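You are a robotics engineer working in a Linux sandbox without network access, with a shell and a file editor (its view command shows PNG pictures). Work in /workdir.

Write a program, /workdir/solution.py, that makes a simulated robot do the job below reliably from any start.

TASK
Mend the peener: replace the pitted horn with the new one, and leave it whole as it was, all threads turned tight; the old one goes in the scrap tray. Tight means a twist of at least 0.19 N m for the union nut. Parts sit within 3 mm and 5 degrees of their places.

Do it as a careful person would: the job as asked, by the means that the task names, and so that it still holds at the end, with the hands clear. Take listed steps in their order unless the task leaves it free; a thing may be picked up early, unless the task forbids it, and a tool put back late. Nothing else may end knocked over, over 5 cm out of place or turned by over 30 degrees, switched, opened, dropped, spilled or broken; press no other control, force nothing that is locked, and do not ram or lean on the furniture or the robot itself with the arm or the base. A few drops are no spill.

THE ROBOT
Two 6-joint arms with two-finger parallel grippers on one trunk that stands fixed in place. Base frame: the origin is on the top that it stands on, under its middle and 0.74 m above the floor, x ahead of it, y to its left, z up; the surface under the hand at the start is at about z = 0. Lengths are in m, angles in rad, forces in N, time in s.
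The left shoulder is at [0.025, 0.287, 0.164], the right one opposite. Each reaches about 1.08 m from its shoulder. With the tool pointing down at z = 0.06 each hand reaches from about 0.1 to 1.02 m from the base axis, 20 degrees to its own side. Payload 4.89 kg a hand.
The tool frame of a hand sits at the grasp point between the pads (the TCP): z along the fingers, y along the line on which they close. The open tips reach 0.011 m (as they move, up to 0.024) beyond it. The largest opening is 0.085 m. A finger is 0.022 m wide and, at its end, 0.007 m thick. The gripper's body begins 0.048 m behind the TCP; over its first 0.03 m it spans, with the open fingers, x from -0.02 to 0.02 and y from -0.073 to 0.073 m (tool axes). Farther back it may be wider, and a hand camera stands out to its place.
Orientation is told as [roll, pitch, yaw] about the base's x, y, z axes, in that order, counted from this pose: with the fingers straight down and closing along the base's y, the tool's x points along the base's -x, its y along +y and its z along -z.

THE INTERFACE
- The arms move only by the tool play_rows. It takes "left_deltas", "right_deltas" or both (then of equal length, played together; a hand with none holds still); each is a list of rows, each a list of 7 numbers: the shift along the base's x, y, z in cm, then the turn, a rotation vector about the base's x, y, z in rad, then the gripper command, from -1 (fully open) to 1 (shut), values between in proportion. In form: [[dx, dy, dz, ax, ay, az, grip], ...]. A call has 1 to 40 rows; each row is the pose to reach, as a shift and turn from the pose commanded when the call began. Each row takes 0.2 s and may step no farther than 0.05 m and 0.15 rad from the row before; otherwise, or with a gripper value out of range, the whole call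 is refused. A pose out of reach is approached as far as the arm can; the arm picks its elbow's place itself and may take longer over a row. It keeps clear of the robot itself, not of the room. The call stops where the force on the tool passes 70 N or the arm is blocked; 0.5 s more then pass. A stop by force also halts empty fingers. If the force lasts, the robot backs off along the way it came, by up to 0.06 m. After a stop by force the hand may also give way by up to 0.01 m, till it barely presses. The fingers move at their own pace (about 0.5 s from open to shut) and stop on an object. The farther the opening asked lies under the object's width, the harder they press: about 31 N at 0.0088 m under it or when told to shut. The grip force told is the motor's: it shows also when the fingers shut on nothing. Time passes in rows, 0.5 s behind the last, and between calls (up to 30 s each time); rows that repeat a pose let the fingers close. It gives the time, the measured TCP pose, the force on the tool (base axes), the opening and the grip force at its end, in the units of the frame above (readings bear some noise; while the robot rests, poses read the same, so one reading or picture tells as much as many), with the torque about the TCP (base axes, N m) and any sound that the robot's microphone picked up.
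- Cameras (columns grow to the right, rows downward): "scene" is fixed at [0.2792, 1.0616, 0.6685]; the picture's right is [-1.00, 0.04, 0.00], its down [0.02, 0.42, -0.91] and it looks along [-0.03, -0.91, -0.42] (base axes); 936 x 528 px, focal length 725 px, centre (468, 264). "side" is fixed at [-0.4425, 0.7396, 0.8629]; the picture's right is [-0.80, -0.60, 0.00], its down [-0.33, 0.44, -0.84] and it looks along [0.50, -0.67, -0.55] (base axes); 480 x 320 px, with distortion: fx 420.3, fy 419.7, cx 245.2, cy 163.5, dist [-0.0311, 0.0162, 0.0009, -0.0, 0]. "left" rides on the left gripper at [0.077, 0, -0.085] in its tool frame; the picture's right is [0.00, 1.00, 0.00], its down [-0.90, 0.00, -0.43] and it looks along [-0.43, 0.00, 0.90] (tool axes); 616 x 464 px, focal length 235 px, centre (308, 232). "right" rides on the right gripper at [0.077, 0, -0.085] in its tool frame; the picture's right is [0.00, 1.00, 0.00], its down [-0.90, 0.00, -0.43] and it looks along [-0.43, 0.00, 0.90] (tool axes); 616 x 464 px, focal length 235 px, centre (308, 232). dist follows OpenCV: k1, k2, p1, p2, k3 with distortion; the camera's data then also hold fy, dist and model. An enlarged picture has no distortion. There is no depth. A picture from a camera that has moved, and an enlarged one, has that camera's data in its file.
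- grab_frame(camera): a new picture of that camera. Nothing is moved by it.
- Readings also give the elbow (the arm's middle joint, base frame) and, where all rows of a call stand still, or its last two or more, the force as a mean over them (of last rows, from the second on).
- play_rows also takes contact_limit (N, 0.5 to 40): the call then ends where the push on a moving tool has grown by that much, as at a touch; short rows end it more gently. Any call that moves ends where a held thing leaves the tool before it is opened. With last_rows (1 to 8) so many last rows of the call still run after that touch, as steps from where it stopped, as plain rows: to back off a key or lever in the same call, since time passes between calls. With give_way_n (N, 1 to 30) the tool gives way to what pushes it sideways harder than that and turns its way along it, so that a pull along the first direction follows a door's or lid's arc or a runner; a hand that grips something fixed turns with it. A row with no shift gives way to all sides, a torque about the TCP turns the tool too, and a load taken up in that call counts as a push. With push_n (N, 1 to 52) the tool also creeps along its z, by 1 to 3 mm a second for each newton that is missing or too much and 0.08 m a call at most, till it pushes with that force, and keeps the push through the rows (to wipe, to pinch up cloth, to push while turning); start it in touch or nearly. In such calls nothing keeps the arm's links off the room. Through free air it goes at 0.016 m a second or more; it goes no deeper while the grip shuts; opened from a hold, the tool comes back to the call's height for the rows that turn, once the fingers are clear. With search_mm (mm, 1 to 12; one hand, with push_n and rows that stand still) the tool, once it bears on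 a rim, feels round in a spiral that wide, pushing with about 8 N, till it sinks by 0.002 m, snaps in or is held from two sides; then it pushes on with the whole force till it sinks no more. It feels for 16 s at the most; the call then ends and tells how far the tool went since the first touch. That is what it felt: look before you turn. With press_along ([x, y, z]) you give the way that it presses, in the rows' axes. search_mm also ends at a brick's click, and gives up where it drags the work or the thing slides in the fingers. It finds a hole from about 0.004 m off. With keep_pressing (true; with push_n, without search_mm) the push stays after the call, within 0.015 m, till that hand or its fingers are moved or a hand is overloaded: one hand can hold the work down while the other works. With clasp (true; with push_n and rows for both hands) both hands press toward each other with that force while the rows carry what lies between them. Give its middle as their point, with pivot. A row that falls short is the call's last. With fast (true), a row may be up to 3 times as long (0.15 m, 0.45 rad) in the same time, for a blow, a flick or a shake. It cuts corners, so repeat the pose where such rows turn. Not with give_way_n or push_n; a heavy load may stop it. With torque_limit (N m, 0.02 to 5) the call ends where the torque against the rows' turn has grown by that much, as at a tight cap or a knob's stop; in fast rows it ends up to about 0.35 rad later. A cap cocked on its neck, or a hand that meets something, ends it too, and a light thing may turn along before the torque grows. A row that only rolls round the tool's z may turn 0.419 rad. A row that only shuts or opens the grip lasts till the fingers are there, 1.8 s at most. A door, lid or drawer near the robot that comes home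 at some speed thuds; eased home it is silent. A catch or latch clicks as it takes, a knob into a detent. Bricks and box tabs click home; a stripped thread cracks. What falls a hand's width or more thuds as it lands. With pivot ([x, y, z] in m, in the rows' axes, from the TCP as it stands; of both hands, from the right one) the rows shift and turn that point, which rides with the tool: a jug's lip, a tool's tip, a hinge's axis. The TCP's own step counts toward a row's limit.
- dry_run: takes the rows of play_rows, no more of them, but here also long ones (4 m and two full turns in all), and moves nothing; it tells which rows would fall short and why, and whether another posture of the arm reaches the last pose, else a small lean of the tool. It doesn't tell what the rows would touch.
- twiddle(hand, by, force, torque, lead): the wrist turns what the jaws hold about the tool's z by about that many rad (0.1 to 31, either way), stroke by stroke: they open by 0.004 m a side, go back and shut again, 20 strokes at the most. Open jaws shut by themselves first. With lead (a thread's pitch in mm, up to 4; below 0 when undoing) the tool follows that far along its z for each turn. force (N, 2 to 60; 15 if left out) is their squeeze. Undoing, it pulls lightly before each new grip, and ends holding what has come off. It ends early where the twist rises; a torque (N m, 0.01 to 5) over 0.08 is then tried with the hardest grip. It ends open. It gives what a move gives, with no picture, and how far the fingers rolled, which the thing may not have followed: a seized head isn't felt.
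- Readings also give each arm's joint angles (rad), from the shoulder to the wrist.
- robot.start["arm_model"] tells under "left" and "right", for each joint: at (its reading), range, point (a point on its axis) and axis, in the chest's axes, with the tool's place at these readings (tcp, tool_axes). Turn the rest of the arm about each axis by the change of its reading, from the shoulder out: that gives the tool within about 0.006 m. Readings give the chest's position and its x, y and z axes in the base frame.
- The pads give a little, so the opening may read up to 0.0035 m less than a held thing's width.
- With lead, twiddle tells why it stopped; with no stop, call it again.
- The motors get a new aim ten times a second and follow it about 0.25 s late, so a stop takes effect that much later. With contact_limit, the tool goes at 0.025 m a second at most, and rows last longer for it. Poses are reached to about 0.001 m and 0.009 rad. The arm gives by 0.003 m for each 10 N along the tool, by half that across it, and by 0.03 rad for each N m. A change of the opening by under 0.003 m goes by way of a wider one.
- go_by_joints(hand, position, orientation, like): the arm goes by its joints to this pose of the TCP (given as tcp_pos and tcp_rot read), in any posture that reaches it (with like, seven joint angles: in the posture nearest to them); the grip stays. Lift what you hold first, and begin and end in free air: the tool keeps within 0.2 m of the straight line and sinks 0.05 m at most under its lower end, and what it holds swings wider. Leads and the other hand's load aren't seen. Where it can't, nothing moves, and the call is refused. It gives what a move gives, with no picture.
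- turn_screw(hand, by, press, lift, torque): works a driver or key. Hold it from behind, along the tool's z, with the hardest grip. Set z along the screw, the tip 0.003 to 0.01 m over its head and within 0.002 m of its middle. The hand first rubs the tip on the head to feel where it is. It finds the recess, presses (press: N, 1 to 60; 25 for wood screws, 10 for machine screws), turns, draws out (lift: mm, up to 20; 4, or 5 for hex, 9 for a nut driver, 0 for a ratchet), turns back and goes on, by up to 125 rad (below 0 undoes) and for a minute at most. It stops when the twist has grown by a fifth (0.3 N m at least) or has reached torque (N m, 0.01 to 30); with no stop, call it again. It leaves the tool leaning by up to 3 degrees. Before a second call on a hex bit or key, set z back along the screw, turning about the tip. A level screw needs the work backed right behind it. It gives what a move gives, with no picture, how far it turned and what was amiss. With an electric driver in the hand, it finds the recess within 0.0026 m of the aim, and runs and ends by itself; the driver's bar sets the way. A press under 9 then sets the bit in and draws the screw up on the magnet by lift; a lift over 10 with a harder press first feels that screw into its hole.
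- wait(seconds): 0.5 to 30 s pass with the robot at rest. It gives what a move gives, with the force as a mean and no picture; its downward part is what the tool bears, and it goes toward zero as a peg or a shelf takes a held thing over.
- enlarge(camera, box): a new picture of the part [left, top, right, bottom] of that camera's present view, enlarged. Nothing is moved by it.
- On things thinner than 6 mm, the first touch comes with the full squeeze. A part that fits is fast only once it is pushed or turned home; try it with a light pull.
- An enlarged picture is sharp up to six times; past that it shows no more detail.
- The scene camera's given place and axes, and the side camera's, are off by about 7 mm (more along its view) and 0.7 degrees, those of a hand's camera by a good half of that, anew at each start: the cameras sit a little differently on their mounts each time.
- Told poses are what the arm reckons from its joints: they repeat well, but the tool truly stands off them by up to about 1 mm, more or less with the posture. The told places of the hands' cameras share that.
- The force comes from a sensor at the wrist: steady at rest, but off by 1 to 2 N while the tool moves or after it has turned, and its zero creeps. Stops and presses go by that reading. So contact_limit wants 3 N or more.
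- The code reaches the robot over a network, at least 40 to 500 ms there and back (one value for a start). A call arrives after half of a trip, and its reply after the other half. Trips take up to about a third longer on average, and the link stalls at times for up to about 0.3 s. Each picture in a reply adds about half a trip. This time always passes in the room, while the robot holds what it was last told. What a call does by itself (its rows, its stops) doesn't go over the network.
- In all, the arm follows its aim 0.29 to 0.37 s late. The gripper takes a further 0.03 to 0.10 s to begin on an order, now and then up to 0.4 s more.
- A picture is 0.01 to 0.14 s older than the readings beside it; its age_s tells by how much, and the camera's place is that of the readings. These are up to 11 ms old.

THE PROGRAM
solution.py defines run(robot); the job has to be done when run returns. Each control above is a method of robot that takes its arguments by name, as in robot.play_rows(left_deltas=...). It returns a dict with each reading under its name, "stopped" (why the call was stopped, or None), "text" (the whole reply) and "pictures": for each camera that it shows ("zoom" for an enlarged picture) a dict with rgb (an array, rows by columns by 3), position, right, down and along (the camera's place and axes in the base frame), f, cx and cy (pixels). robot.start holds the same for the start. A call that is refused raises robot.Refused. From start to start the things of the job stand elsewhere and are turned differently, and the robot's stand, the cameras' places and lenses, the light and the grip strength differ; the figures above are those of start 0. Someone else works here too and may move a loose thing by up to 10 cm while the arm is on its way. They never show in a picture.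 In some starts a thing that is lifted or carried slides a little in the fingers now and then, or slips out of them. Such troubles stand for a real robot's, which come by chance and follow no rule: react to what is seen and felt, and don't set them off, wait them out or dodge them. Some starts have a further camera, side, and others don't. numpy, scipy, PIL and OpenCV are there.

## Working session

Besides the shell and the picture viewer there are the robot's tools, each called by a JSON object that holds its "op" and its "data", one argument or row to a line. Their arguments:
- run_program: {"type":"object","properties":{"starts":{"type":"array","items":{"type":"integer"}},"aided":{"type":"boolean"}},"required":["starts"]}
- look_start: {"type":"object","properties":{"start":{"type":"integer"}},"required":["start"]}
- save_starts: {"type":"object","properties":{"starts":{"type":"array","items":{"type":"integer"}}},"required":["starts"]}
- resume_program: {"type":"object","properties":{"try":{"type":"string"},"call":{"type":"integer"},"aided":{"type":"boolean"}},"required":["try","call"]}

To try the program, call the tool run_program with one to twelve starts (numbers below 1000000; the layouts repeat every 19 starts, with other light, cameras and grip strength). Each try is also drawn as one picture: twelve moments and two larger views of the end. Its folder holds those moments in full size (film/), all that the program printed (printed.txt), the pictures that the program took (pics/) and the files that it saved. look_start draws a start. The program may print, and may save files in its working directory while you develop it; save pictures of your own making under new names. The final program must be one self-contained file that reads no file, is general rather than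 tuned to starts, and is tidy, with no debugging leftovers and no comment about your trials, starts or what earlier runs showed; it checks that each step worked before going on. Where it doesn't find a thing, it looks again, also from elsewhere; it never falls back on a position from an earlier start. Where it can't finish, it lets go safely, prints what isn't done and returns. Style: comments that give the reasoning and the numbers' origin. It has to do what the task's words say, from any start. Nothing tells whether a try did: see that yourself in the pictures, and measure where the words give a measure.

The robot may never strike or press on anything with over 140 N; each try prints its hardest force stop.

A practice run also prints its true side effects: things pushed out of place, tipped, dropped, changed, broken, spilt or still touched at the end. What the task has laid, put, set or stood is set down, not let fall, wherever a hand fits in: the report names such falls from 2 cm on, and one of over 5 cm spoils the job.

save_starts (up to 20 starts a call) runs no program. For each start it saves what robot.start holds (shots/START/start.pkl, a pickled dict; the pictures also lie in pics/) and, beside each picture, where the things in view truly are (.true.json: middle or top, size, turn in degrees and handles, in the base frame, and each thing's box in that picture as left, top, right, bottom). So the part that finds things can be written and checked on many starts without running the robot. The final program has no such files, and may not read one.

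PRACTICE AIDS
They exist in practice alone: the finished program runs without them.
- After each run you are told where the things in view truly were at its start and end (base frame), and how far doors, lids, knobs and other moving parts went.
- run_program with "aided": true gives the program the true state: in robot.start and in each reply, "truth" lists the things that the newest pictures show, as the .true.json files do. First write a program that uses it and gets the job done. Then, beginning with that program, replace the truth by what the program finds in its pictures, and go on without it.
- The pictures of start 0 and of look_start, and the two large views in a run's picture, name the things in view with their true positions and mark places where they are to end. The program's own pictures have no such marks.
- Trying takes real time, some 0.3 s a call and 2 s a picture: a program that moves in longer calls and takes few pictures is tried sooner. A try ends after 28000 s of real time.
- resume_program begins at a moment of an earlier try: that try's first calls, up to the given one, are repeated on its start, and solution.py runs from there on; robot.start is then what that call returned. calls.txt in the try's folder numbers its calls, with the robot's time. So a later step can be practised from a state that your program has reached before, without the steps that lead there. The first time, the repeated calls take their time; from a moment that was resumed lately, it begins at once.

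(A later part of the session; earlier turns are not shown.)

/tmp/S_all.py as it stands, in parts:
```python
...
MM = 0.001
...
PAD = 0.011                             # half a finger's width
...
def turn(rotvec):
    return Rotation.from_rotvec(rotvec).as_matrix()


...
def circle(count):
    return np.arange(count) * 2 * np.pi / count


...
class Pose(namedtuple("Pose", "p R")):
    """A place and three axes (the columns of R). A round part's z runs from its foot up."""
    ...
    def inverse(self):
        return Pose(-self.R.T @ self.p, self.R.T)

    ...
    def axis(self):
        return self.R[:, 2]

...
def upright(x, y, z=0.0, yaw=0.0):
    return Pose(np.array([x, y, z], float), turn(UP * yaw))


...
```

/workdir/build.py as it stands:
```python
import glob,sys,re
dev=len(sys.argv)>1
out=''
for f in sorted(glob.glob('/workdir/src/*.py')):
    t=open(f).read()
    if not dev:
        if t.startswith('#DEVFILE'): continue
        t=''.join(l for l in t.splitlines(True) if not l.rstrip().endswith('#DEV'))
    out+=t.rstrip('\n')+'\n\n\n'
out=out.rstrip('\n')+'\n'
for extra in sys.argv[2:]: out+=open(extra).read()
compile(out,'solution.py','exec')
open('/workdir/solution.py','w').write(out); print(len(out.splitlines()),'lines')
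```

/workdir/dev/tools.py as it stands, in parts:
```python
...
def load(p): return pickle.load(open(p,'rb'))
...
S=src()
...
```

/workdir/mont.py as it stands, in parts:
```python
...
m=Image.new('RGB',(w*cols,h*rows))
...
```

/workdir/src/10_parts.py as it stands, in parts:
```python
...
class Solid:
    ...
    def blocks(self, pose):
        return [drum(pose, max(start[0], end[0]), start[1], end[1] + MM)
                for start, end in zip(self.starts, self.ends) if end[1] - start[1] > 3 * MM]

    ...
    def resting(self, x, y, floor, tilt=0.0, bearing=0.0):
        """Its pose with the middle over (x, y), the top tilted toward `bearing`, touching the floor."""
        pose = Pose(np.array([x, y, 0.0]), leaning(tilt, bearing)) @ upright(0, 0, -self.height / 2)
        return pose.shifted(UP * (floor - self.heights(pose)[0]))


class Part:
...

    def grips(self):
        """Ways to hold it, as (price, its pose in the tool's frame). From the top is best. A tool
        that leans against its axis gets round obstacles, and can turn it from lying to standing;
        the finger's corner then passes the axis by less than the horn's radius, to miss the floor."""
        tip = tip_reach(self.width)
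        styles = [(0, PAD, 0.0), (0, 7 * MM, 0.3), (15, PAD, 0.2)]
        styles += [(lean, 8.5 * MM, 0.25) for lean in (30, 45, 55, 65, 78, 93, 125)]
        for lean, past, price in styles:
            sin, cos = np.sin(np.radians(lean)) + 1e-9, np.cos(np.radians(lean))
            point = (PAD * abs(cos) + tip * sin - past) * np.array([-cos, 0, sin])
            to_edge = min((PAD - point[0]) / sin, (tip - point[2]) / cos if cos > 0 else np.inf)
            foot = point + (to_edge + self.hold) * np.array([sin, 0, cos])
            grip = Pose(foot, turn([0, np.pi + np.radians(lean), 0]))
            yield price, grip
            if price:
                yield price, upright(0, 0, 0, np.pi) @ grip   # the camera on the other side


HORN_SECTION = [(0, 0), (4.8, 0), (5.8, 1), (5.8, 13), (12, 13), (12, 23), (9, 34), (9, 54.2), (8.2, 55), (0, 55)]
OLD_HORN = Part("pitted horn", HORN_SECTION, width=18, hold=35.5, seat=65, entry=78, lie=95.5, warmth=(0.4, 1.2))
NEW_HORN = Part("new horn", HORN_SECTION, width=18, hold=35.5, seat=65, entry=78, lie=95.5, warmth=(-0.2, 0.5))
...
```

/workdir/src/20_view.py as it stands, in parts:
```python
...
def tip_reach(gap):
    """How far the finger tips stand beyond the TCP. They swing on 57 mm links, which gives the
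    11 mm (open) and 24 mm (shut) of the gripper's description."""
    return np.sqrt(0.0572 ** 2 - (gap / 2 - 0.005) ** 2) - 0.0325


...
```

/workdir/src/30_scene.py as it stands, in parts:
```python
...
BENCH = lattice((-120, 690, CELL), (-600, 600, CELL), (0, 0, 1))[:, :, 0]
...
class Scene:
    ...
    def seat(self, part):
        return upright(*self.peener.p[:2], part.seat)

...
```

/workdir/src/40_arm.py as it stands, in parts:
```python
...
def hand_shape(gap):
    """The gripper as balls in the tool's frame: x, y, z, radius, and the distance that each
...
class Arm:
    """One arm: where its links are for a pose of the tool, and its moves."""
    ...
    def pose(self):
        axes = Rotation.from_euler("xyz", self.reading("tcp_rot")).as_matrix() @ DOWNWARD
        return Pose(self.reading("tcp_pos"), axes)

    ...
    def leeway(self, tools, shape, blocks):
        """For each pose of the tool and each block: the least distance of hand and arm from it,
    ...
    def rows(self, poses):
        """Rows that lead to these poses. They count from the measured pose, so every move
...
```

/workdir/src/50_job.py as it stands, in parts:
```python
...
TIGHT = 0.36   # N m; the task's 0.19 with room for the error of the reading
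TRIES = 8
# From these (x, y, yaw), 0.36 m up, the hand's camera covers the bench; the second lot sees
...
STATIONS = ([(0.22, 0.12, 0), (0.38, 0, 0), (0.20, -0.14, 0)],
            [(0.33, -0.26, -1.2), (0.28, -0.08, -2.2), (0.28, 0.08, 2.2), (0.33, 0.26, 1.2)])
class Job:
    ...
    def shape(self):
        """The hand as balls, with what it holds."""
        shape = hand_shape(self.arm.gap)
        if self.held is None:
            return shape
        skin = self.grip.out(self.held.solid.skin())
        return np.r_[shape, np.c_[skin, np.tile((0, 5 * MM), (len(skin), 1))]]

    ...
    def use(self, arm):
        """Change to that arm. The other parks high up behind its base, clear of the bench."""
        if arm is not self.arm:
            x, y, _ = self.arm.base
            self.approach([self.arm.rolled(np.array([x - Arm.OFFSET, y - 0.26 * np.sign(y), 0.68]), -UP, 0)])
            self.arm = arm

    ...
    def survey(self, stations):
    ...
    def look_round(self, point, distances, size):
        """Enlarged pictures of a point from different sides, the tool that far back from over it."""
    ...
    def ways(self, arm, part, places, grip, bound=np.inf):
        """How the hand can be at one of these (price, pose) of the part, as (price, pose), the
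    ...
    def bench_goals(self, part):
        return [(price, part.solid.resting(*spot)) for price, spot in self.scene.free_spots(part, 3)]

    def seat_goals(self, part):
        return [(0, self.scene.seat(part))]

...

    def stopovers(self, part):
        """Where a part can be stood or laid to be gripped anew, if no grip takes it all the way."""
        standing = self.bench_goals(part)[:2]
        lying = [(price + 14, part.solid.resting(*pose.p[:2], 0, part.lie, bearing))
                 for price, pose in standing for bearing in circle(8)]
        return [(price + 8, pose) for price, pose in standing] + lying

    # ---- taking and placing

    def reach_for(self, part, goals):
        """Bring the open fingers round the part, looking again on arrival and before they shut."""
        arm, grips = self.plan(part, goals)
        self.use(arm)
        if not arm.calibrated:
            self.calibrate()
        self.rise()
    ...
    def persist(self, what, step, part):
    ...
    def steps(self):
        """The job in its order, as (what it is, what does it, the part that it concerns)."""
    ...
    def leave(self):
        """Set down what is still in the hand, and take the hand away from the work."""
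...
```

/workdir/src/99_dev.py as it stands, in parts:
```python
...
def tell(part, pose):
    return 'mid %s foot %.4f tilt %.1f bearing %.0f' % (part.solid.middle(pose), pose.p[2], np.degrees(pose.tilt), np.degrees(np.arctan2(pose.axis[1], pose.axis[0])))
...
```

```bash
cd /workdir && wc -l src/*.py && cat > dev/mock.py <<'E'
from tools import *
L=load('layouts.pkl'); st=load(sorted(glob.glob('../shots/*/start.pkl'))[0])
class Fake:
    class Refused(Exception): pass
    def __init__(s):
        s.start={k:v for k,v in st.items() if k!='pictures'}; s.s=dict(s.start); s.s['text']=''; s.s['stopped']=None; s.s['time_s']=0; s.job=None; s.nut=0
    def dry_run(s,**k): return {'text':'every row is in reach'}
    def play_rows(s,**k):
        h='left' if 'left_deltas' in k else 'right'; rows=np.array(k[h+'_deltas']); assert 1<=len(rows)<=40,len(rows)
        R=S.Rotation.from_rotvec(np.r_[[[0,0,0]],rows[:,3:6]]); da=(R[1:]*R[:-1].inv()).magnitude(); dp=np.linalg.norm(np.diff(np.r_[[[0,0,0]],rows[:,:3]],axis=0),axis=1)
        assert dp.max()<=5 and (da.max()<=.15 or (dp.max()==0 and da.max()<.419)),(dp.max(),da.max())
        r=rows[-1]; d=s.s=dict(s.s)
        d[h+'_tcp_pos']=np.add(d[h+'_tcp_pos'],r[:3]/100); d[h+'_tcp_rot']=(R[-1]*S.Rotation.from_euler('xyz',d[h+'_tcp_rot'])).as_euler('xyz')
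        g=(1-r[6])/2*.085; d[h+'_grasp_force']=0
        for p in (S.NEW_HORN,S.SLEEVE,S.CHAMBER,S.NUT):
            if abs(g-p.width+.012)<1e-5: g=p.width; d[h+'_grasp_force']=31; break
        d[h+'_finger_gap']=g; d['time_s']+=max(.2*len(rows),dp.sum()/2.5 if 'contact_limit' in k else 0)+.8; d['stopped']=None
        if 'contact_limit' in k and .125<dp.max()<=.15 and r[2]<0: d['stopped']='touch'; d[h+'_tcp_pos'][2]+=.006
        if k.get('torque_limit')==.16: d['stopped']='torque'
        d[h+'_wrist_torque']=[0,0,.4 if 0<da.max()<.013 and dp.max()==0 else 0]
        return d
class J(S.Job):
    def calibrate(s): s.look_round(s.scene.peener.p+S.UP*.11,(.09,0,0,0),.1); s.arm.calibrated=True
    def confirm(s,p): return s.scene.parts[p]
    def check_grip(s): pass
    def check_ground(s,p): print('   at',S.tell(s.held,p),'tool slant %.0f'%(180-np.degrees(s.arm.pose.tilt)))
    def sight_peener(s,*a): pass
S.Arm.look=lambda *a:None; S.Arm.look_closely=lambda *a:None
def setup(s):
    T=L[s]; j=J(Fake()); sc=j.scene
    def P(n,dx=0): c=T[n]['centre']; return S.upright(c[0],c[1],0,np.radians(T[n]['yaw']+90))@S.upright(dx,0)
    j.arm=j.arms[1]; j.use(j.arms[0]); j.survey(S.STATIONS[0])
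    sc.peener=P('union nut'); sc.parts={p:sc.seat(p) for p in (S.OLD_HORN,S.SLEEVE,S.CHAMBER)}; sc.parts[S.NUT]=S.upright(*sc.peener.p[:2],.072)
    j.calibrate()
    sc.tray=P('scrap tray'); sc.stand=P('horn stand'); sc.leaflet=P('leaflet',-.094); sc.bare=np.ones(S.BENCH.shape[:2])
    b={1:-87,2:-38,7:-94,8:-21,17:-84}.get(s); h=T['horn']['centre']
    g=S.NEW_HORN.solid.resting(h[0],h[1],0 if b else h[2]-.028,0 if b is None else S.NEW_HORN.lie,np.radians(b or 0))
    j.look_round(np.array(h),(0,0),.1); sc.parts[S.NEW_HORN]=g
    return j
if __name__=='__main__':
  for s in [int(a) for a in sys.argv[1:]] or range(19):
    print('=======',s); j=setup(s)
    try:
        for x in j.steps()[1:]: j.persist(*x)
        j.leave(); print('END',j.arm.reply['time_s'])
    except S.Trouble as e: print('FAIL',e)
E
cd dev && time python3 mock.py 15 2>&1 | tail -70
```

```text
  104 src/00_head.py
   20 src/05_blocks.py
  131 src/10_parts.py
  248 src/20_view.py
  234 src/30_scene.py
  213 src/40_arm.py
  561 src/50_job.py
   50 src/99_dev.py
 1561 total
======= 15
== finding the new horn 32.6 cpu 1
Traceback (most recent call last):
  File "/workdir/dev/mock.py", line 44, in <module>
    for x in j.steps()[1:]: j.persist(*x)
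                            ~~~~~~~~~^^^^
  File "/tmp/S_all.py", line 1465, in persist
    if step():
       ~~~~^^
  File "/tmp/S_all.py", line 1406, in find_new_horn
    self.use(self.plan(NEW_HORN, self.stopovers(NEW_HORN))[0])
             ~~~~~~~~~^^^^^^^^^^^^^^^^^^^^^^^^^^^^^^^^^^^^
  File "/tmp/S_all.py", line 1188, in plan
    picks = self.ways(arm, part, [(price, pose)], grip, best)
  File "/tmp/S_all.py", line 1169, in ways
    poses = [place @ spin for spin in SPINS]
                                      ^^^^^
NameError: name 'SPINS' is not defined
real	0m1.277s
user	0m1.353s
sys	0m0.064s
```

```bash
cd /workdir && sed -i 's/^TRIES = 8$/TRIES = 8\nSPINS = [upright(0, 0, 0, angle) for angle in circle(24)]/' src/50_job.py && cd dev && (python3 mock.py 0 1 2 3 4 5 6 7 8 > /tmp/m1.txt 2>&1 & python3 mock.py 9 10 11 12 13 14 15 16 17 18 > /tmp/m2.txt 2>&1; wait); cat /tmp/m1.txt | head -50; cat /tmp/m1.txt /tmp/m2.txt | grep -E "=====|horn (left|right)|TROUBLE|FAIL|no way|END|Error|Warn" | paste -s | sed 's/=======/\n/g; s/\t//g; s/plan//g'
```

```text
======= 0
== finding the new horn 33.0 cpu 1
  plan new horn left 8.98 lean 15
== taking off the union nut 33.0 cpu 3
  plan union nut left 0.15 lean 0
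   at mid [ 0.12   -0.135   0.0195] foot 0.0000 tilt 0.0 bearing 0 tool slant 0
     rests at -0.0
== taking off the shot chamber 137.40000000000003 cpu 3
  plan shot chamber left 0.20 lean 0
   at mid [ 0.285  -0.09    0.0207] foot 0.0000 tilt 0.0 bearing 0 tool slant 0
     rests at 0.0
== taking off the guide sleeve 159.60000000000005 cpu 4
  plan guide sleeve left 0.22 lean 0
   at mid [0.135  0.12   0.0106] foot 0.0000 tilt 0.0 bearing 0 tool slant 0
     rests at -0.0
== scrapping the pitted horn 182.60000000000008 cpu 5
  plan pitted horn left 2.68 lean 55
  no way to [ 0.245  -0.2348  0.0309] [ 0.      0.6494 -0.7604] route
   at mid [ 0.257  -0.22    0.0155] foot 0.0182 tilt 95.5 bearing 180 tool slant 40
     rests at 0.0
== putting on the new horn 211.00000000000009 cpu 7
  plan new horn left 0.39 lean 15
     seated at 0.0 [-0.  0.  0.]
== putting on the guide sleeve 234.60000000000008 cpu 8
  plan guide sleeve left 0.00 lean 0
     seated at -6.0 [-0.  0. -6.]
== putting on the shot chamber 260.60000000000014 cpu 8
  plan shot chamber left 0.00 lean 0
     seated at -6.0 [-0.  0. -6.]
== putting on the union nut 285.40000000000015 cpu 8
  plan union nut left 0.00 lean 0
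     seated at 0.0 [-0.  0.  0.]
== tightening the union nut 313.00000000000017 cpu 9
  plan union nut left 0.00 lean 0
     turned 25.00 of 25.13
     twist 0.400 roll 2.488
The union nut is down, and has taken a twist of 0.40 N m.
== checking on the pitted horn 400.40000000000003 cpu 9
END 406.20000000000005
======= 1
== finding the new horn 29.6 cpu 10
  plan new horn left 16.08 lean 93
== taking off the union nut 29.6 cpu 10
  plan union nut left 0.14 lean 0
   at mid [ 0.255  -0.09    0.0195] foot 0.0000 tilt 0.0 bearing 0 tool slant 0
     rests at 0.0
== taking off the shot chamber 135.20000000000002 cpu 11
  plan shot chamber left 0.20 lean 0
   at mid [0.24   0.03   0.0207] foot 0.0000 tilt 0.0 bearing 0 tool slant 0
     rests at 0.0

 0   new horn left 8.98 lean 15   pitted horn left 2.68 lean 55  no way to [ 0.245  -0.2348  0.0309] [ 0.      0.6494 -0.7604] route   new horn left 0.39 lean 15END 406.20000000000005
 1   new horn left 16.08 lean 93   pitted horn left 3.25 lean 55   new horn left 16.21 lean 93   new horn left 16.09 lean 93   new horn left 16.09 lean 93   new horn left 16.09 lean 93   new horn left 16.09 lean 93   new horn left 16.09 lean 93   new horn left 16.09 lean 93   new horn left 16.09 lean 93FAIL putting on the new horn has failed 8 times
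 2   new horn left 11.14 lean 55   pitted horn left 2.66 lean 55   new horn left 2.63 lean 55END 414.99999999999994
 3   new horn left 8.14 lean 0   pitted horn left 2.63 lean 55   new horn left 0.01 lean 0END 401.8
 4   new horn left 8.28 lean 0   pitted horn left 2.66 lean 55   new horn left 0.03 lean 0END 407.59999999999997
 5   new horn left 8.55 lean 15   pitted horn left 2.66 lean 55   new horn left 0.35 lean 15END 412.19999999999993
 6   new horn left 8.16 lean 0   pitted horn left 2.66 lean 55   new horn left 0.00 lean 0END 405.0000000000001
 7   new horn left 10.60 lean 45   pitted horn left 2.63 lean 55   new horn left 2.49 lean 45END 422.7999999999999
 8   new horn left 16.08 lean 93   pitted horn left 3.04 lean 55   new horn left 16.21 lean 93   new horn left 16.09 lean 93   new horn left 16.09 lean 93   new horn left 16.09 lean 93   new horn left 16.09 lean 93   new horn left 16.09 lean 93   new horn left 16.09 lean 93   new horn left 16.09 lean 93FAIL putting on the new horn has failed 8 times
 9   new horn left 8.14 lean 0   pitted horn left 2.76 lean 55TROUBLE scrapping the pitted horn it doesn't come to rest at the height that it shouldAttributeError: 'NoneType' object has no attribute 'shows'
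```

```bash
cd /workdir/dev && cat > t8.py <<'E'
from mock import *
for s in map(int,sys.argv[1:]):
    j=setup(s); part=S.NEW_HORN; pose=j.scene.parts[part]
    for p in (S.NUT,S.CHAMBER,S.SLEEVE,S.OLD_HORN): del j.scene.parts[p]
    print('==',s)
    for price,g in part.grips():
        out=[]
        for arm in j.arms:
            a=j.ways(arm,part,[(0,pose)],g); b=j.ways(arm,part,j.seat_goals(part),g)
            t=[pose@sp@g.inverse() for sp in S.SPINS]; t=min(t,key=lambda t:t.axis[2])
            lw=arm.leeway([t],np.r_[S.hand_shape(part.opening),S.hand_shape(part.width)],j.scene.blocks(part))[0]
            out.append('%5.2f %5.2f  (%d/%d %.2f)'%(a[0][0] if a else 99,b[0][0] if b else 99,lw.argmin(),len(lw),lw.min()))
        print('%4.0f'%(180-np.degrees(g.tilt)),out)
E
python3 t8.py 1 8
```

```text
== 1
   0 ['99.00  0.00  (0/25 -3.99)', '99.00  0.21  (0/25 -3.99)']
   0 ['99.00  0.00  (0/25 -4.13)', '99.00  0.21  (0/25 -4.13)']
   0 ['99.00  0.00  (0/25 -3.33)', '99.00  0.13  (0/25 -3.33)']
  15 ['99.00  0.07  (3/25 -3.18)', '99.00  0.13  (22/25 -3.41)']
  15 ['99.00  0.08  (3/25 -3.18)', '99.00  0.07  (22/25 -3.41)']
  30 ['99.00  0.28  (3/25 -3.02)', '99.00  0.34  (3/25 -3.02)']
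  30 ['99.00  0.29  (3/25 -3.02)', '99.00  0.27  (3/25 -3.02)']
  45 ['99.00  0.62  (3/25 -2.40)', '99.00  0.68  (23/25 -3.19)']
  45 ['99.00  0.63  (3/25 -2.40)', '99.00  0.62  (23/25 -3.19)']
  55 ['99.00  0.93  (3/25 -1.70)', '99.00  0.99  (22/25 -3.55)']
  55 ['99.00  0.94  (3/25 -1.70)', '99.00  0.92  (22/25 -3.48)']
  65 ['99.00  1.30  (3/25 -0.87)', '99.00  1.36  (22/25 -4.19)']
  65 ['99.00  1.31  (24/25 -1.38)', '99.00  1.29  (22/25 -4.19)']
  78 ['99.00  1.90  (3/25 0.02)', '99.00  2.18  (22/25 -3.91)']
  78 ['99.00  1.89  (24/25 -1.09)', '99.00  1.85  (22/25 -3.91)']
  93 [' 0.85 99.00  (0/25 0.26)', '99.00 99.00  (23/25 -0.81)']
  93 ['99.00 99.00  (24/25 -0.81)', '99.00 99.00  (23/25 -0.81)']
 125 ['99.00 99.00  (9/25 -0.08)', '99.00 99.00  (9/25 -0.08)']
 125 ['99.00 99.00  (24/25 -0.56)', ' 1.28 99.00  (0/25 0.34)']
== 8
   0 ['99.00  0.00  (12/25 -5.03)', '99.00  0.00  (12/25 -5.03)']
   0 ['99.00  0.00  (12/25 -5.12)', '99.00  0.00  (12/25 -5.12)']
   0 ['99.00  0.00  (12/25 -5.12)', '99.00  0.00  (12/25 -5.12)']
  15 ['99.00  0.07  (12/25 -3.85)', '99.00  0.10  (12/25 -3.85)']
  15 ['99.00  0.07  (12/25 -3.85)', '99.00  0.07  (12/25 -3.85)']
  30 ['99.00  0.28  (12/25 -2.23)', '99.00  0.31  (12/25 -2.23)']
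  30 ['99.00  0.28  (24/25 -2.89)', '99.00  0.27  (12/25 -2.70)']
  45 ['99.00  0.62  (12/25 -0.76)', '99.00  0.64  (12/25 -0.76)']
  45 ['99.00  0.62  (24/25 -2.88)', '99.00  0.62  (12/25 -2.00)']
  55 ['99.00  0.93  (12/25 0.09)', '99.00  0.98  (12/25 0.04)']
  55 ['99.00  0.92  (24/25 -2.87)', '99.00  0.92  (12/25 -1.43)']
  65 ['99.00  1.30  (0/25 0.11)', '99.00  1.32  (0/25 0.11)']
  65 ['99.00  1.29  (24/25 -2.86)', '99.00  1.29  (12/25 -0.84)']
  78 ['99.00  1.87  (0/25 0.06)', '99.00  1.96  (0/25 0.06)']
  78 ['99.00  1.86  (24/25 -2.84)', '99.00  1.86  (0/25 0.06)']
  93 [' 0.85 99.00  (0/25 0.26)', ' 0.87 99.00  (0/25 0.26)']
  93 ['99.00 99.00  (24/25 -2.83)', ' 0.88 99.00  (0/25 0.26)']
 125 ['99.00 99.00  (23/25 -1.12)', ' 1.14 99.00  (0/25 0.34)']
 125 ['99.00 99.00  (24/25 -2.78)', ' 0.96 99.00  (0/25 0.34)']
```

```bash
cd /workdir && python3 - <<'E'
s=open('src/10_parts.py').read()
old=s[s.index('    def grips(self):'):s.index('HORN_SECTION =')]
s=s.replace(old,'''    def grip(self, lean, past=7.5 * MM):
        """Its pose in the frame of a tool that leans by so many degrees against its axis. The
        finger's corner is `past` the axis: less than the horn's radius, to miss the floor."""
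        tip, sin, cos = tip_reach(self.width), np.sin(np.radians(lean)) + 1e-9, np.cos(np.radians(lean))
        point = (PAD * abs(cos) + tip * sin - past) * np.array([-cos, 0, sin])
        to_edge = min((PAD - point[0]) / sin, (tip - point[2]) / cos if cos > 0 else np.inf)
        return Pose(point + (to_edge + self.hold) * np.array([sin, 0, cos]), turn([0, np.pi + np.radians(lean), 0]))

    def grips(self):
        """Ways to hold it, as (price, grip). Squarely from the top is best. A leaning tool gets
        round obstacles, and can turn it from lying to standing."""
        yield 0, self.grip(0, PAD)
        others = [(0.2, self.grip(15, PAD)), (0.3, self.grip(0, 7 * MM))]
        for price, grip in others + [(0.3, self.grip(lean)) for lean in (30, 45, 55, 65, 78, 93, 125)]:
            yield price, grip
            yield price, upright(0, 0, 0, np.pi) @ grip   # the camera on the other side


''')
open('src/10_parts.py','w').write(s)
s=open('src/50_job.py').read()
old=s[s.index('        standing = self.bench_goals(part)[:2]'):s.index('    # ---- taking and placing')]
s=s.replace(old,'''        standing = self.bench_goals(part)
        lying = [(price + 12, part.solid.resting(*pose.p[:2], 0, part.lie, bearing))
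                 for price, pose in standing for bearing in circle(12)]
        handy = self.ways(self.arm, part, lying, part.grip(45))[:6]   # to be set upright from there
        return [(price + 8, pose) for price, pose in standing] + handy

''')
open('src/50_job.py','w').write(s)
s=open('dev/mock.py').read()
s=s.replace(".125<dp.max()<=.15 and r[2]<0",".114<dp.max()<=.15 and r[2]<0")
open('dev/mock.py','w').write(s)
E
cd dev && (python3 mock.py 0 1 2 3 4 5 6 7 8 > /tmp/m1.txt 2>&1 & python3 mock.py 9 10 11 12 13 14 15 16 17 18 > /tmp/m2.txt 2>&1; wait); cat /tmp/m1.txt /tmp/m2.txt | grep -E "=====|horn (left|right)|TROUBLE|FAIL|no way|END|Error|Warn" | paste -s | sed 's/=======/\n/g; s/\t//g; s/plan//g'
```

```text
 0   new horn left 8.98 lean 15   pitted horn left 2.28 lean 55   new horn left 0.44 lean 15END 407.00000000000006
 1   new horn left 14.52 lean 93   pitted horn left 2.52 lean 65   new horn left 14.72 lean 93   new horn left 2.11 lean 45END 435.1999999999999
 2   new horn left 10.83 lean 55   pitted horn left 2.24 lean 45   new horn left 2.23 lean 55END 414.59999999999997
 3   new horn left 8.14 lean 0   pitted horn left 2.22 lean 55   new horn left 0.01 lean 0END 401.8
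 4   new horn left 8.28 lean 0   pitted horn left 2.25 lean 45   new horn left 0.03 lean 0END 407.20000000000005
 5   new horn left 8.55 lean 15   pitted horn left 2.25 lean 45   new horn left 0.35 lean 15END 411.79999999999995
 6   new horn left 8.16 lean 0   pitted horn left 2.25 lean 45   new horn left 0.00 lean 0END 404.80000000000007
 7   new horn left 10.26 lean 45   pitted horn left 2.22 lean 55   new horn left 2.15 lean 45END 423.19999999999993
 8   new horn left 11.97 lean 55   pitted horn left 2.52 lean 65TROUBLE scrapping the pitted horn it doesn't come to rest at the height that it shouldAttributeError: 'NoneType' object has no attribute 'shows'
 9   new horn left 8.14 lean 0   pitted horn left 2.30 lean 55   new horn left 0.00 lean 0END 401.0000000000001
 10   new horn left 8.14 lean 0   pitted horn left 2.23 lean 55   new horn left 0.00 lean 0END 402.80000000000007
 11   new horn left 8.34 lean 0   pitted horn left 2.62 lean 55   new horn left 0.02 lean 0END 411.59999999999997
 12   new horn left 9.47 lean 30   pitted horn left 2.27 lean 55   new horn left 1.20 lean 0END 404.4
 13   new horn left 8.15 lean 0   pitted horn left 2.28 lean 55   new horn left 0.00 lean 0END 404.8
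 14   new horn left 8.13 lean 0   pitted horn left 2.22 lean 55   new horn left 0.00 lean 0END 403.0
 15   new horn left 8.14 lean 0   pitted horn left 2.31 lean 55   new horn left 0.00 lean 0END 401.00000000000006
 16   new horn left 8.15 lean 0   pitted horn left 2.31 lean 55   new horn left 0.00 lean 0END 401.4000000000001
 17   new horn left 11.67 lean 78   pitted horn left 2.30 lean 55   new horn left 3.50 lean 78END 409.5999999999999
 18   new horn left 8.29 lean 0   pitted horn left 2.63 lean 65   new horn left 0.00 lean 0END 402.8
```

```bash
cd /workdir && python3 build.py dev
```

```text
1565 lines
```

{"op": "run_program", "data": {
  "starts": [15,2],
  "aided": true
}}

```text
start 15: the program ran to its end; ended at 566 s after 330 calls; force stops 0; side effects: none; picture: runs/011_start15/film.png
truly, at the start (base frame, m): horn middle [0.223, 0.124, 0.028], turned -79.0 degrees; shot chamber middle [0.275, 0.0, 0.121], turned -90.0 degrees; union nut middle [0.275, 0.0, 0.092], turned -90.0 degrees; scrap tray top [0.345, -0.22, 0.004], turned -90.0 degrees; horn stand middle [0.335, 0.2, 0.015], turned -90.0 degrees; leaflet middle [0.536, -0.063, 0.133], turned -93.0 degrees; grease tub middle [0.645, -0.61, 0.045], turned -105.0 degrees; sleeve carton middle [0.64, 0.58, 0.03], turned -83.0 degrees
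truly, at the end (base frame, m): horn middle [0.275, 0.0, 0.093], turned -36.0 degrees; shot chamber middle [0.275, 0.0, 0.121], turned -90.0 degrees; union nut middle [0.275, 0.0, 0.092], turned -177.0 degrees; pitted horn middle [0.358, -0.22, 0.015], turned -64.0 degrees; scrap tray top [0.345, -0.22, 0.004], turned -90.0 degrees; scrap tray middle [0.345, -0.22, 0.014], turned -90.0 degrees; leaflet middle [0.536, -0.063, 0.133], turned -93.0 degrees
The union nut is down, and has taken a twist of 0.36 N m.
The peener is mended, and the pitted horn is in the scrap tray.

start 2: the program ran to its end; ended at 599 s after 323 calls; force stops 0; side effects: none; picture: runs/011_start2/film.png
truly, at the start (base frame, m): horn middle [0.264, 0.177, 0.011], turned 61.0 degrees; shot chamber middle [0.225, 0.05, 0.121], turned -90.0 degrees; union nut middle [0.225, 0.05, 0.092], turned -90.0 degrees; scrap tray top [0.295, -0.17, 0.004], turned -90.0 degrees; leaflet middle [0.505, -0.042, 0.133], turned -87.0 degrees; sleeve carton middle [0.59, 0.63, 0.03], turned -83.0 degrees; scrap tray middle [0.295, -0.17, 0.014], turned -90.0 degrees
truly, at the end (base frame, m): horn middle [0.225, 0.05, 0.093], turned -85.0 degrees; guide sleeve middle [0.225, 0.051, 0.089], turned -90.0 degrees; shot chamber middle [0.225, 0.05, 0.121], turned -90.0 degrees; union nut middle [0.225, 0.05, 0.092], turned -171.0 degrees; pitted horn middle [0.292, -0.158, 0.015], turned -171.0 degrees; scrap tray top [0.295, -0.17, 0.004], turned -90.0 degrees; scrap tray middle [0.295, -0.17, 0.014], turned -90.0 degrees; leaflet middle [0.505, -0.042, 0.133], turned -87.0 degrees
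The union nut is down, and has taken a twist of 0.36 N m.
The peener is mended, and the pitted horn is in the scrap tray.
```

```bash
cd /workdir && cat runs/011_start15/log.txt | cut -c1-220
```

```text
== finding the peener 0.0 cpu 0
peener [0.273  0.0045 0.1   ] 0.5125227210344874
calibration [ 1.9689 -3.4728 -3.7576  2.0622  0.2705  0.7747  0.141  -0.5958] [ 2.0048 -3.4598 -4.4039  2.0313  0.3765  1.1788  2.6244  0.2906]
  marks [[0.44, 0.54, 0.54, 0.52], [0.16, 0.25, 0.19, 0.23], [0.0, 0.0, 0.0, 0.0], [0.79, 0.81, 0.77, 0.72], [0.6, 0.58, 0.55, 0.59]]
things ('tray', (array([ 0.3435, -0.219 ]), 0)) ('leaflet', (array([ 0.441, -0.06 ]), -2)) ('stand', (array([0.3345, 0.201 ]), 0)) ('plate', (array([ 0.2715, -0.0015]), 0))
== finding the new horn 32.8 cpu 6
  candidate new horn 0.54 mid [0.2225 0.1257 0.0278] foot 0.0003 tilt 0.0 bearing 0
  candidate new horn 0.51 mid [0.223  0.1249 0.0303] foot 0.0028 tilt 0.0 bearing 0
  candidate new horn 0.22 mid [0.223  0.1293 0.0275] foot 0.0550 tilt 180.0 bearing -0
  candidate new horn 0.22 mid [ 0.6446 -0.5825  0.0273] foot -0.0002 tilt 0.0 bearing 0
  measured new horn mid [0.2229 0.1249 0.0269] foot -0.0006 tilt 0.2 bearing -109
     likeness new horn 0.64 warmth 0.19
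  plan new horn left 8.14 lean 0
== taking off the union nut 51.2 cpu 15
  plan union nut left 0.16 lean 0
     peener shift [-0.0418 -0.199   0.    ] [0.275  0.0008 0.    ]
     likeness union nut 0.60 warmth 0.28
     peener shift [-0.159  -0.2416  0.    ] [0.2748 0.0006 0.    ]
     likeness union nut 0.46 warmth 0.18
     in hand 0.35 -> 0.43 [-0.9368  0.      0.0494] 0.1 deg
     ground shown 0.73 wrong 0.000
     rests at 0.2
     moved [0.9201 0.5782 0.    ]
     likeness union nut 0.62 warmth 0.23
== taking off the shot chamber 182.2 cpu 17
  plan shot chamber left 0.17 lean 0
     peener shift [0.0161 0.5913 0.    ] [0.2748 0.0012 0.    ]
     likeness shot chamber 0.82 warmth 1.47
     peener shift [0.253  0.3267 0.    ] [0.2751 0.0015 0.    ]
     likeness shot chamber 0.77 warmth 1.11
     in hand 0.24 -> 0.73 [-0.6041  0.     -0.2729] 0.5 deg
     ground shown 0.89 wrong 0.016
     rests at 0.5
     moved [0.8231 0.1361 0.    ]
     likeness shot chamber 0.83 warmth 1.45
== taking off the guide sleeve 210.3 cpu 18
  plan guide sleeve left 0.18 lean 0
     peener shift [-0.3499 -0.0617  0.    ] [0.2747 0.0015 0.    ]
     likeness guide sleeve 0.64 warmth 0.47
     peener shift [-0.0125  0.2319  0.    ] [0.2747 0.0017 0.    ]
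     likeness guide sleeve 0.60 warmth 0.46
     in hand 0.57 -> 0.57 [-0.471   0.      0.4139] 0.7 deg
     ground shown 0.89 wrong 0.000
     rests at 0.3
     moved [ 1.1201 -0.6006  0.    ]
     likeness guide sleeve 0.75 warmth 0.47
== scrapping the pitted horn 236.4 cpu 20
  plan pitted horn left 2.30 lean 55
     peener shift [0.3638 0.0807 0.    ] [0.2751 0.0018 0.    ]
     likeness pitted horn 0.55 warmth 0.60
     peener shift [-0.1766 -0.0423  0.    ] [0.2749 0.0017 0.    ]
     likeness pitted horn 0.60 warmth 0.61
     in hand 0.28 -> 0.50 [ 1.6615  0.     -0.2598] 0.0 deg
     ground shown 1.00 wrong 0.000
     rests at 0.2
     moved [ 1.9098 -0.3521  0.    ]
     likeness pitted horn 0.62 warmth 0.86
== putting on the new horn 269.5 cpu 23
  plan new horn left 0.00 lean 0
     moved [-0.2479 -0.0494  0.    ]
     likeness new horn 0.62 warmth 0.25
     moved [0.171  0.1588 0.    ]
     likeness new horn 0.65 warmth 0.24
     in hand 0.24 -> 0.34 [ 3.005  -0.     -3.0719] 1.0 deg
     peener shift [-0.2206 -0.5284  0.    ] [0.2747 0.0012 0.    ]
     seated at 0.7 [0.7485 0.1238 0.7406]
     peener shift [0.2384 0.1115 0.    ] [0.2749 0.0013 0.    ]
     likeness new horn 0.63 warmth 0.34
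== putting on the guide sleeve 301.6 cpu 24
  plan guide sleeve left 0.02 lean 0
     moved [-0.0979  0.17    0.    ]
     likeness guide sleeve 0.78 warmth 0.47
     moved [0.3902 0.0419 0.    ]
     likeness guide sleeve 0.69 warmth 0.49
     in hand 0.62 -> 0.68 [-0.2616  0.     -0.4387] 0.7 deg
     peener shift [-0.1634  0.0055  0.    ] [0.2748 0.0013 0.    ]
     seated at 0.2 [-0.2193 -0.0729  0.3167]
     peener shift [ 0.039  -0.0044  0.    ] [0.2748 0.0013 0.    ]
     likeness guide sleeve 0.45 warmth 0.46
== putting on the shot chamber 336.9 cpu 25
  plan shot chamber left 0.02 lean 0
     moved [ 0.0553 -0.0174  0.    ]
     likeness shot chamber 0.82 warmth 1.70
     moved [-0.1304  0.2064  0.    ]
     likeness shot chamber 0.80 warmth 1.37
     in hand 0.65 -> 0.71 [ 0.537 -0.    -0.579] 0.1 deg
     peener shift [-0.1152  0.0587  0.    ] [0.2747 0.0014 0.    ]
     on the rim at 17.5
     seated at -0.1 [ 1.5109 -2.0088 -0.0005]
     peener shift [ 0.5631 -0.7015  0.    ] [0.2752 0.0007 0.    ]
     likeness shot chamber 0.82 warmth 1.74
== putting on the union nut 384.2 cpu 27
  plan union nut left 0.00 lean 0
     moved [-0.0675 -0.21    0.    ]
     likeness union nut 0.64 warmth 0.26
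     moved [0.3816 0.5686 0.    ]
     likeness union nut 0.52 warmth 0.31
     in hand 0.47 -> 0.47 [ 0.3767  0.     -0.1324] 0.2 deg
     peener shift [-0.1535  0.3052  0.    ] [0.2751 0.001  0.    ]
     seated at 0.1 [-0.1107  0.571   0.2065]
     peener shift [-0.2547  0.1397  0.    ] [0.2748 0.0011 0.    ]
     likeness union nut 0.58 warmth 0.29
== tightening the union nut 418.6 cpu 28
  plan union nut left 0.00 lean 0
     peener shift [ 0.1974 -0.0494  0.    ] [0.275  0.0011 0.    ]
     likeness union nut 0.59 warmth 0.30
     peener shift [0.14   0.6686 0.    ] [0.2752 0.0017 0.    ]
     likeness union nut 0.51 warmth 0.19
     turned 24.88 of 25.13
     twist 0.230 roll 2.498
     twist 0.250 roll 2.487
     twist 0.260 roll 2.477
     twist 0.250 roll 2.466
     twist 0.210 roll 2.449
     twist 0.250 roll 2.438
     twist 0.270 roll 2.429
     twist 0.280 roll 2.412
     twist 0.320 roll 2.403
     twist 0.300 roll 2.395
     twist 0.310 roll 2.380
     twist 0.310 roll 2.371
     twist 0.320 roll 2.357
     twist 0.340 roll 2.343
     twist 0.330 roll 2.334
     twist 0.350 roll 2.322
     twist 0.360 roll 2.310
     twist 0.340 roll 2.296
     twist 0.360 roll 2.284
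     twist 0.340 roll 2.277
     twist 0.370 roll 2.263
     peener shift [-0.4259 -0.7164  0.    ] [0.2747 0.001  0.    ]
     likeness union nut 0.61 warmth 0.30
== checking on the pitted horn 558.2 cpu 29
     moved [ 0.8514 -0.2001  0.    ]
     likeness pitted horn 0.66 warmth 0.82
END 565.5 cpu 29
```

View /workdir/runs/011_start2/film.png

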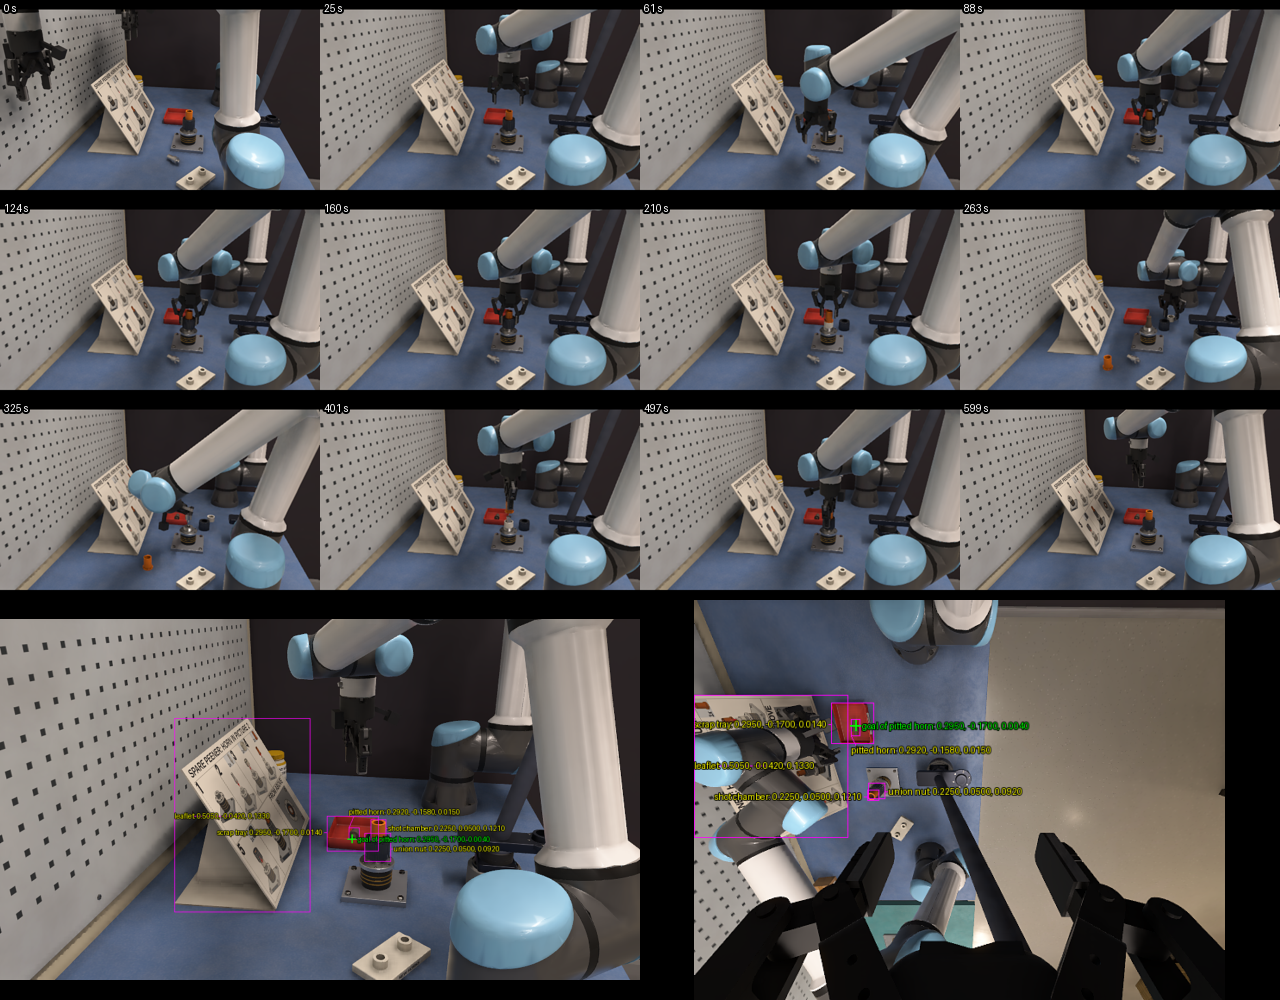

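```bash
cd /workdir && cat dev/mont.py 2>/dev/null || cat mont.py; grep -E "in hand|rim|seated|turned|rests|TROU|SOUND" runs/011_start2/log.txt; cat > dev/m.py <<'E'
import sys,cv2,numpy as np
cols,w=int(sys.argv[1]),int(sys.argv[2]); ims=[cv2.imread(f) for f in sys.argv[3:]]
ims=[cv2.resize(i,(w,int(i.shape[0]*w/i.shape[1])),interpolation=cv2.INTER_AREA) for i in ims]
h=max(i.shape[0] for i in ims); m=np.zeros((h*((len(ims)+cols-1)//cols),w*cols,3),np.uint8)
for k,i in enumerate(ims): m[k//cols*h:k//cols*h+i.shape[0],k%cols*w:k%cols*w+w]=i
cv2.imwrite('/workdir/v/a.jpg',m)
E
python3 dev/m.py 4 400 runs/011_start15/d*hand.jpg runs/011_start2/d*hand.jpg
```

```text
import sys
from PIL import Image, ImageDraw
# usage: mont.py out cols width files...
out,cols,w=sys.argv[1],int(sys.argv[2]),int(sys.argv[3]); fs=sys.argv[4:]
ims=[Image.open(f).convert('RGB') for f in fs]
ims=[i.resize((w,int(i.height*w/i.width)),Image.LANCZOS) for i in ims]
h=max(i.height for i in ims); rows=(len(ims)+cols-1)//cols
m=Image.new('RGB',(w*cols,h*rows))
for k,i in enumerate(ims):
    ImageDraw.Draw(i).text((3,3),fs[k].replace('runs/','').replace('pics/','')[-40:],fill=(255,255,0)); m.paste(i,((k%cols)*w,(k//cols)*h))
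m.save(out,quality=90)
     in hand 0.56 -> 0.57 [-0.2713  0.      0.7454] 0.3 deg
     rests at 1.3
     in hand 0.66 -> 0.72 [ 0.7376 -0.     -0.607 ] 0.1 deg
     rests at -0.4
     in hand 0.40 -> 0.52 [-0.4644  0.     -0.4572] 0.7 deg
     rests at 1.0
     in hand 0.48 -> 0.74 [ 1.1802  0.     -0.8974] 0.5 deg
     rests at 1.5
     in hand 0.54 -> 0.54 [ 0.3951  0.     -0.4259] 0.8 deg
     on the rim at 10.6
     seated at -0.3 [-0.3946 -1.7436 -0.2733]
     in hand 0.27 -> 0.38 [ 0.111   0.     -1.5039] 0.3 deg
     seated at 0.1 [ 0.0846 -0.0215  0.1163]
     in hand 0.54 -> 0.53 [-2.7033  0.      6.5559] 3.7 deg
     seated at 0.3 [ 0.4823 -0.4516  0.2982]
     in hand 0.24 -> 0.52 [ 2.3129  0.     -0.7788] 0.6 deg
     seated at 1.8 [ 0.3904 -0.4363  1.8596]
     turned 24.86 of 25.13
```

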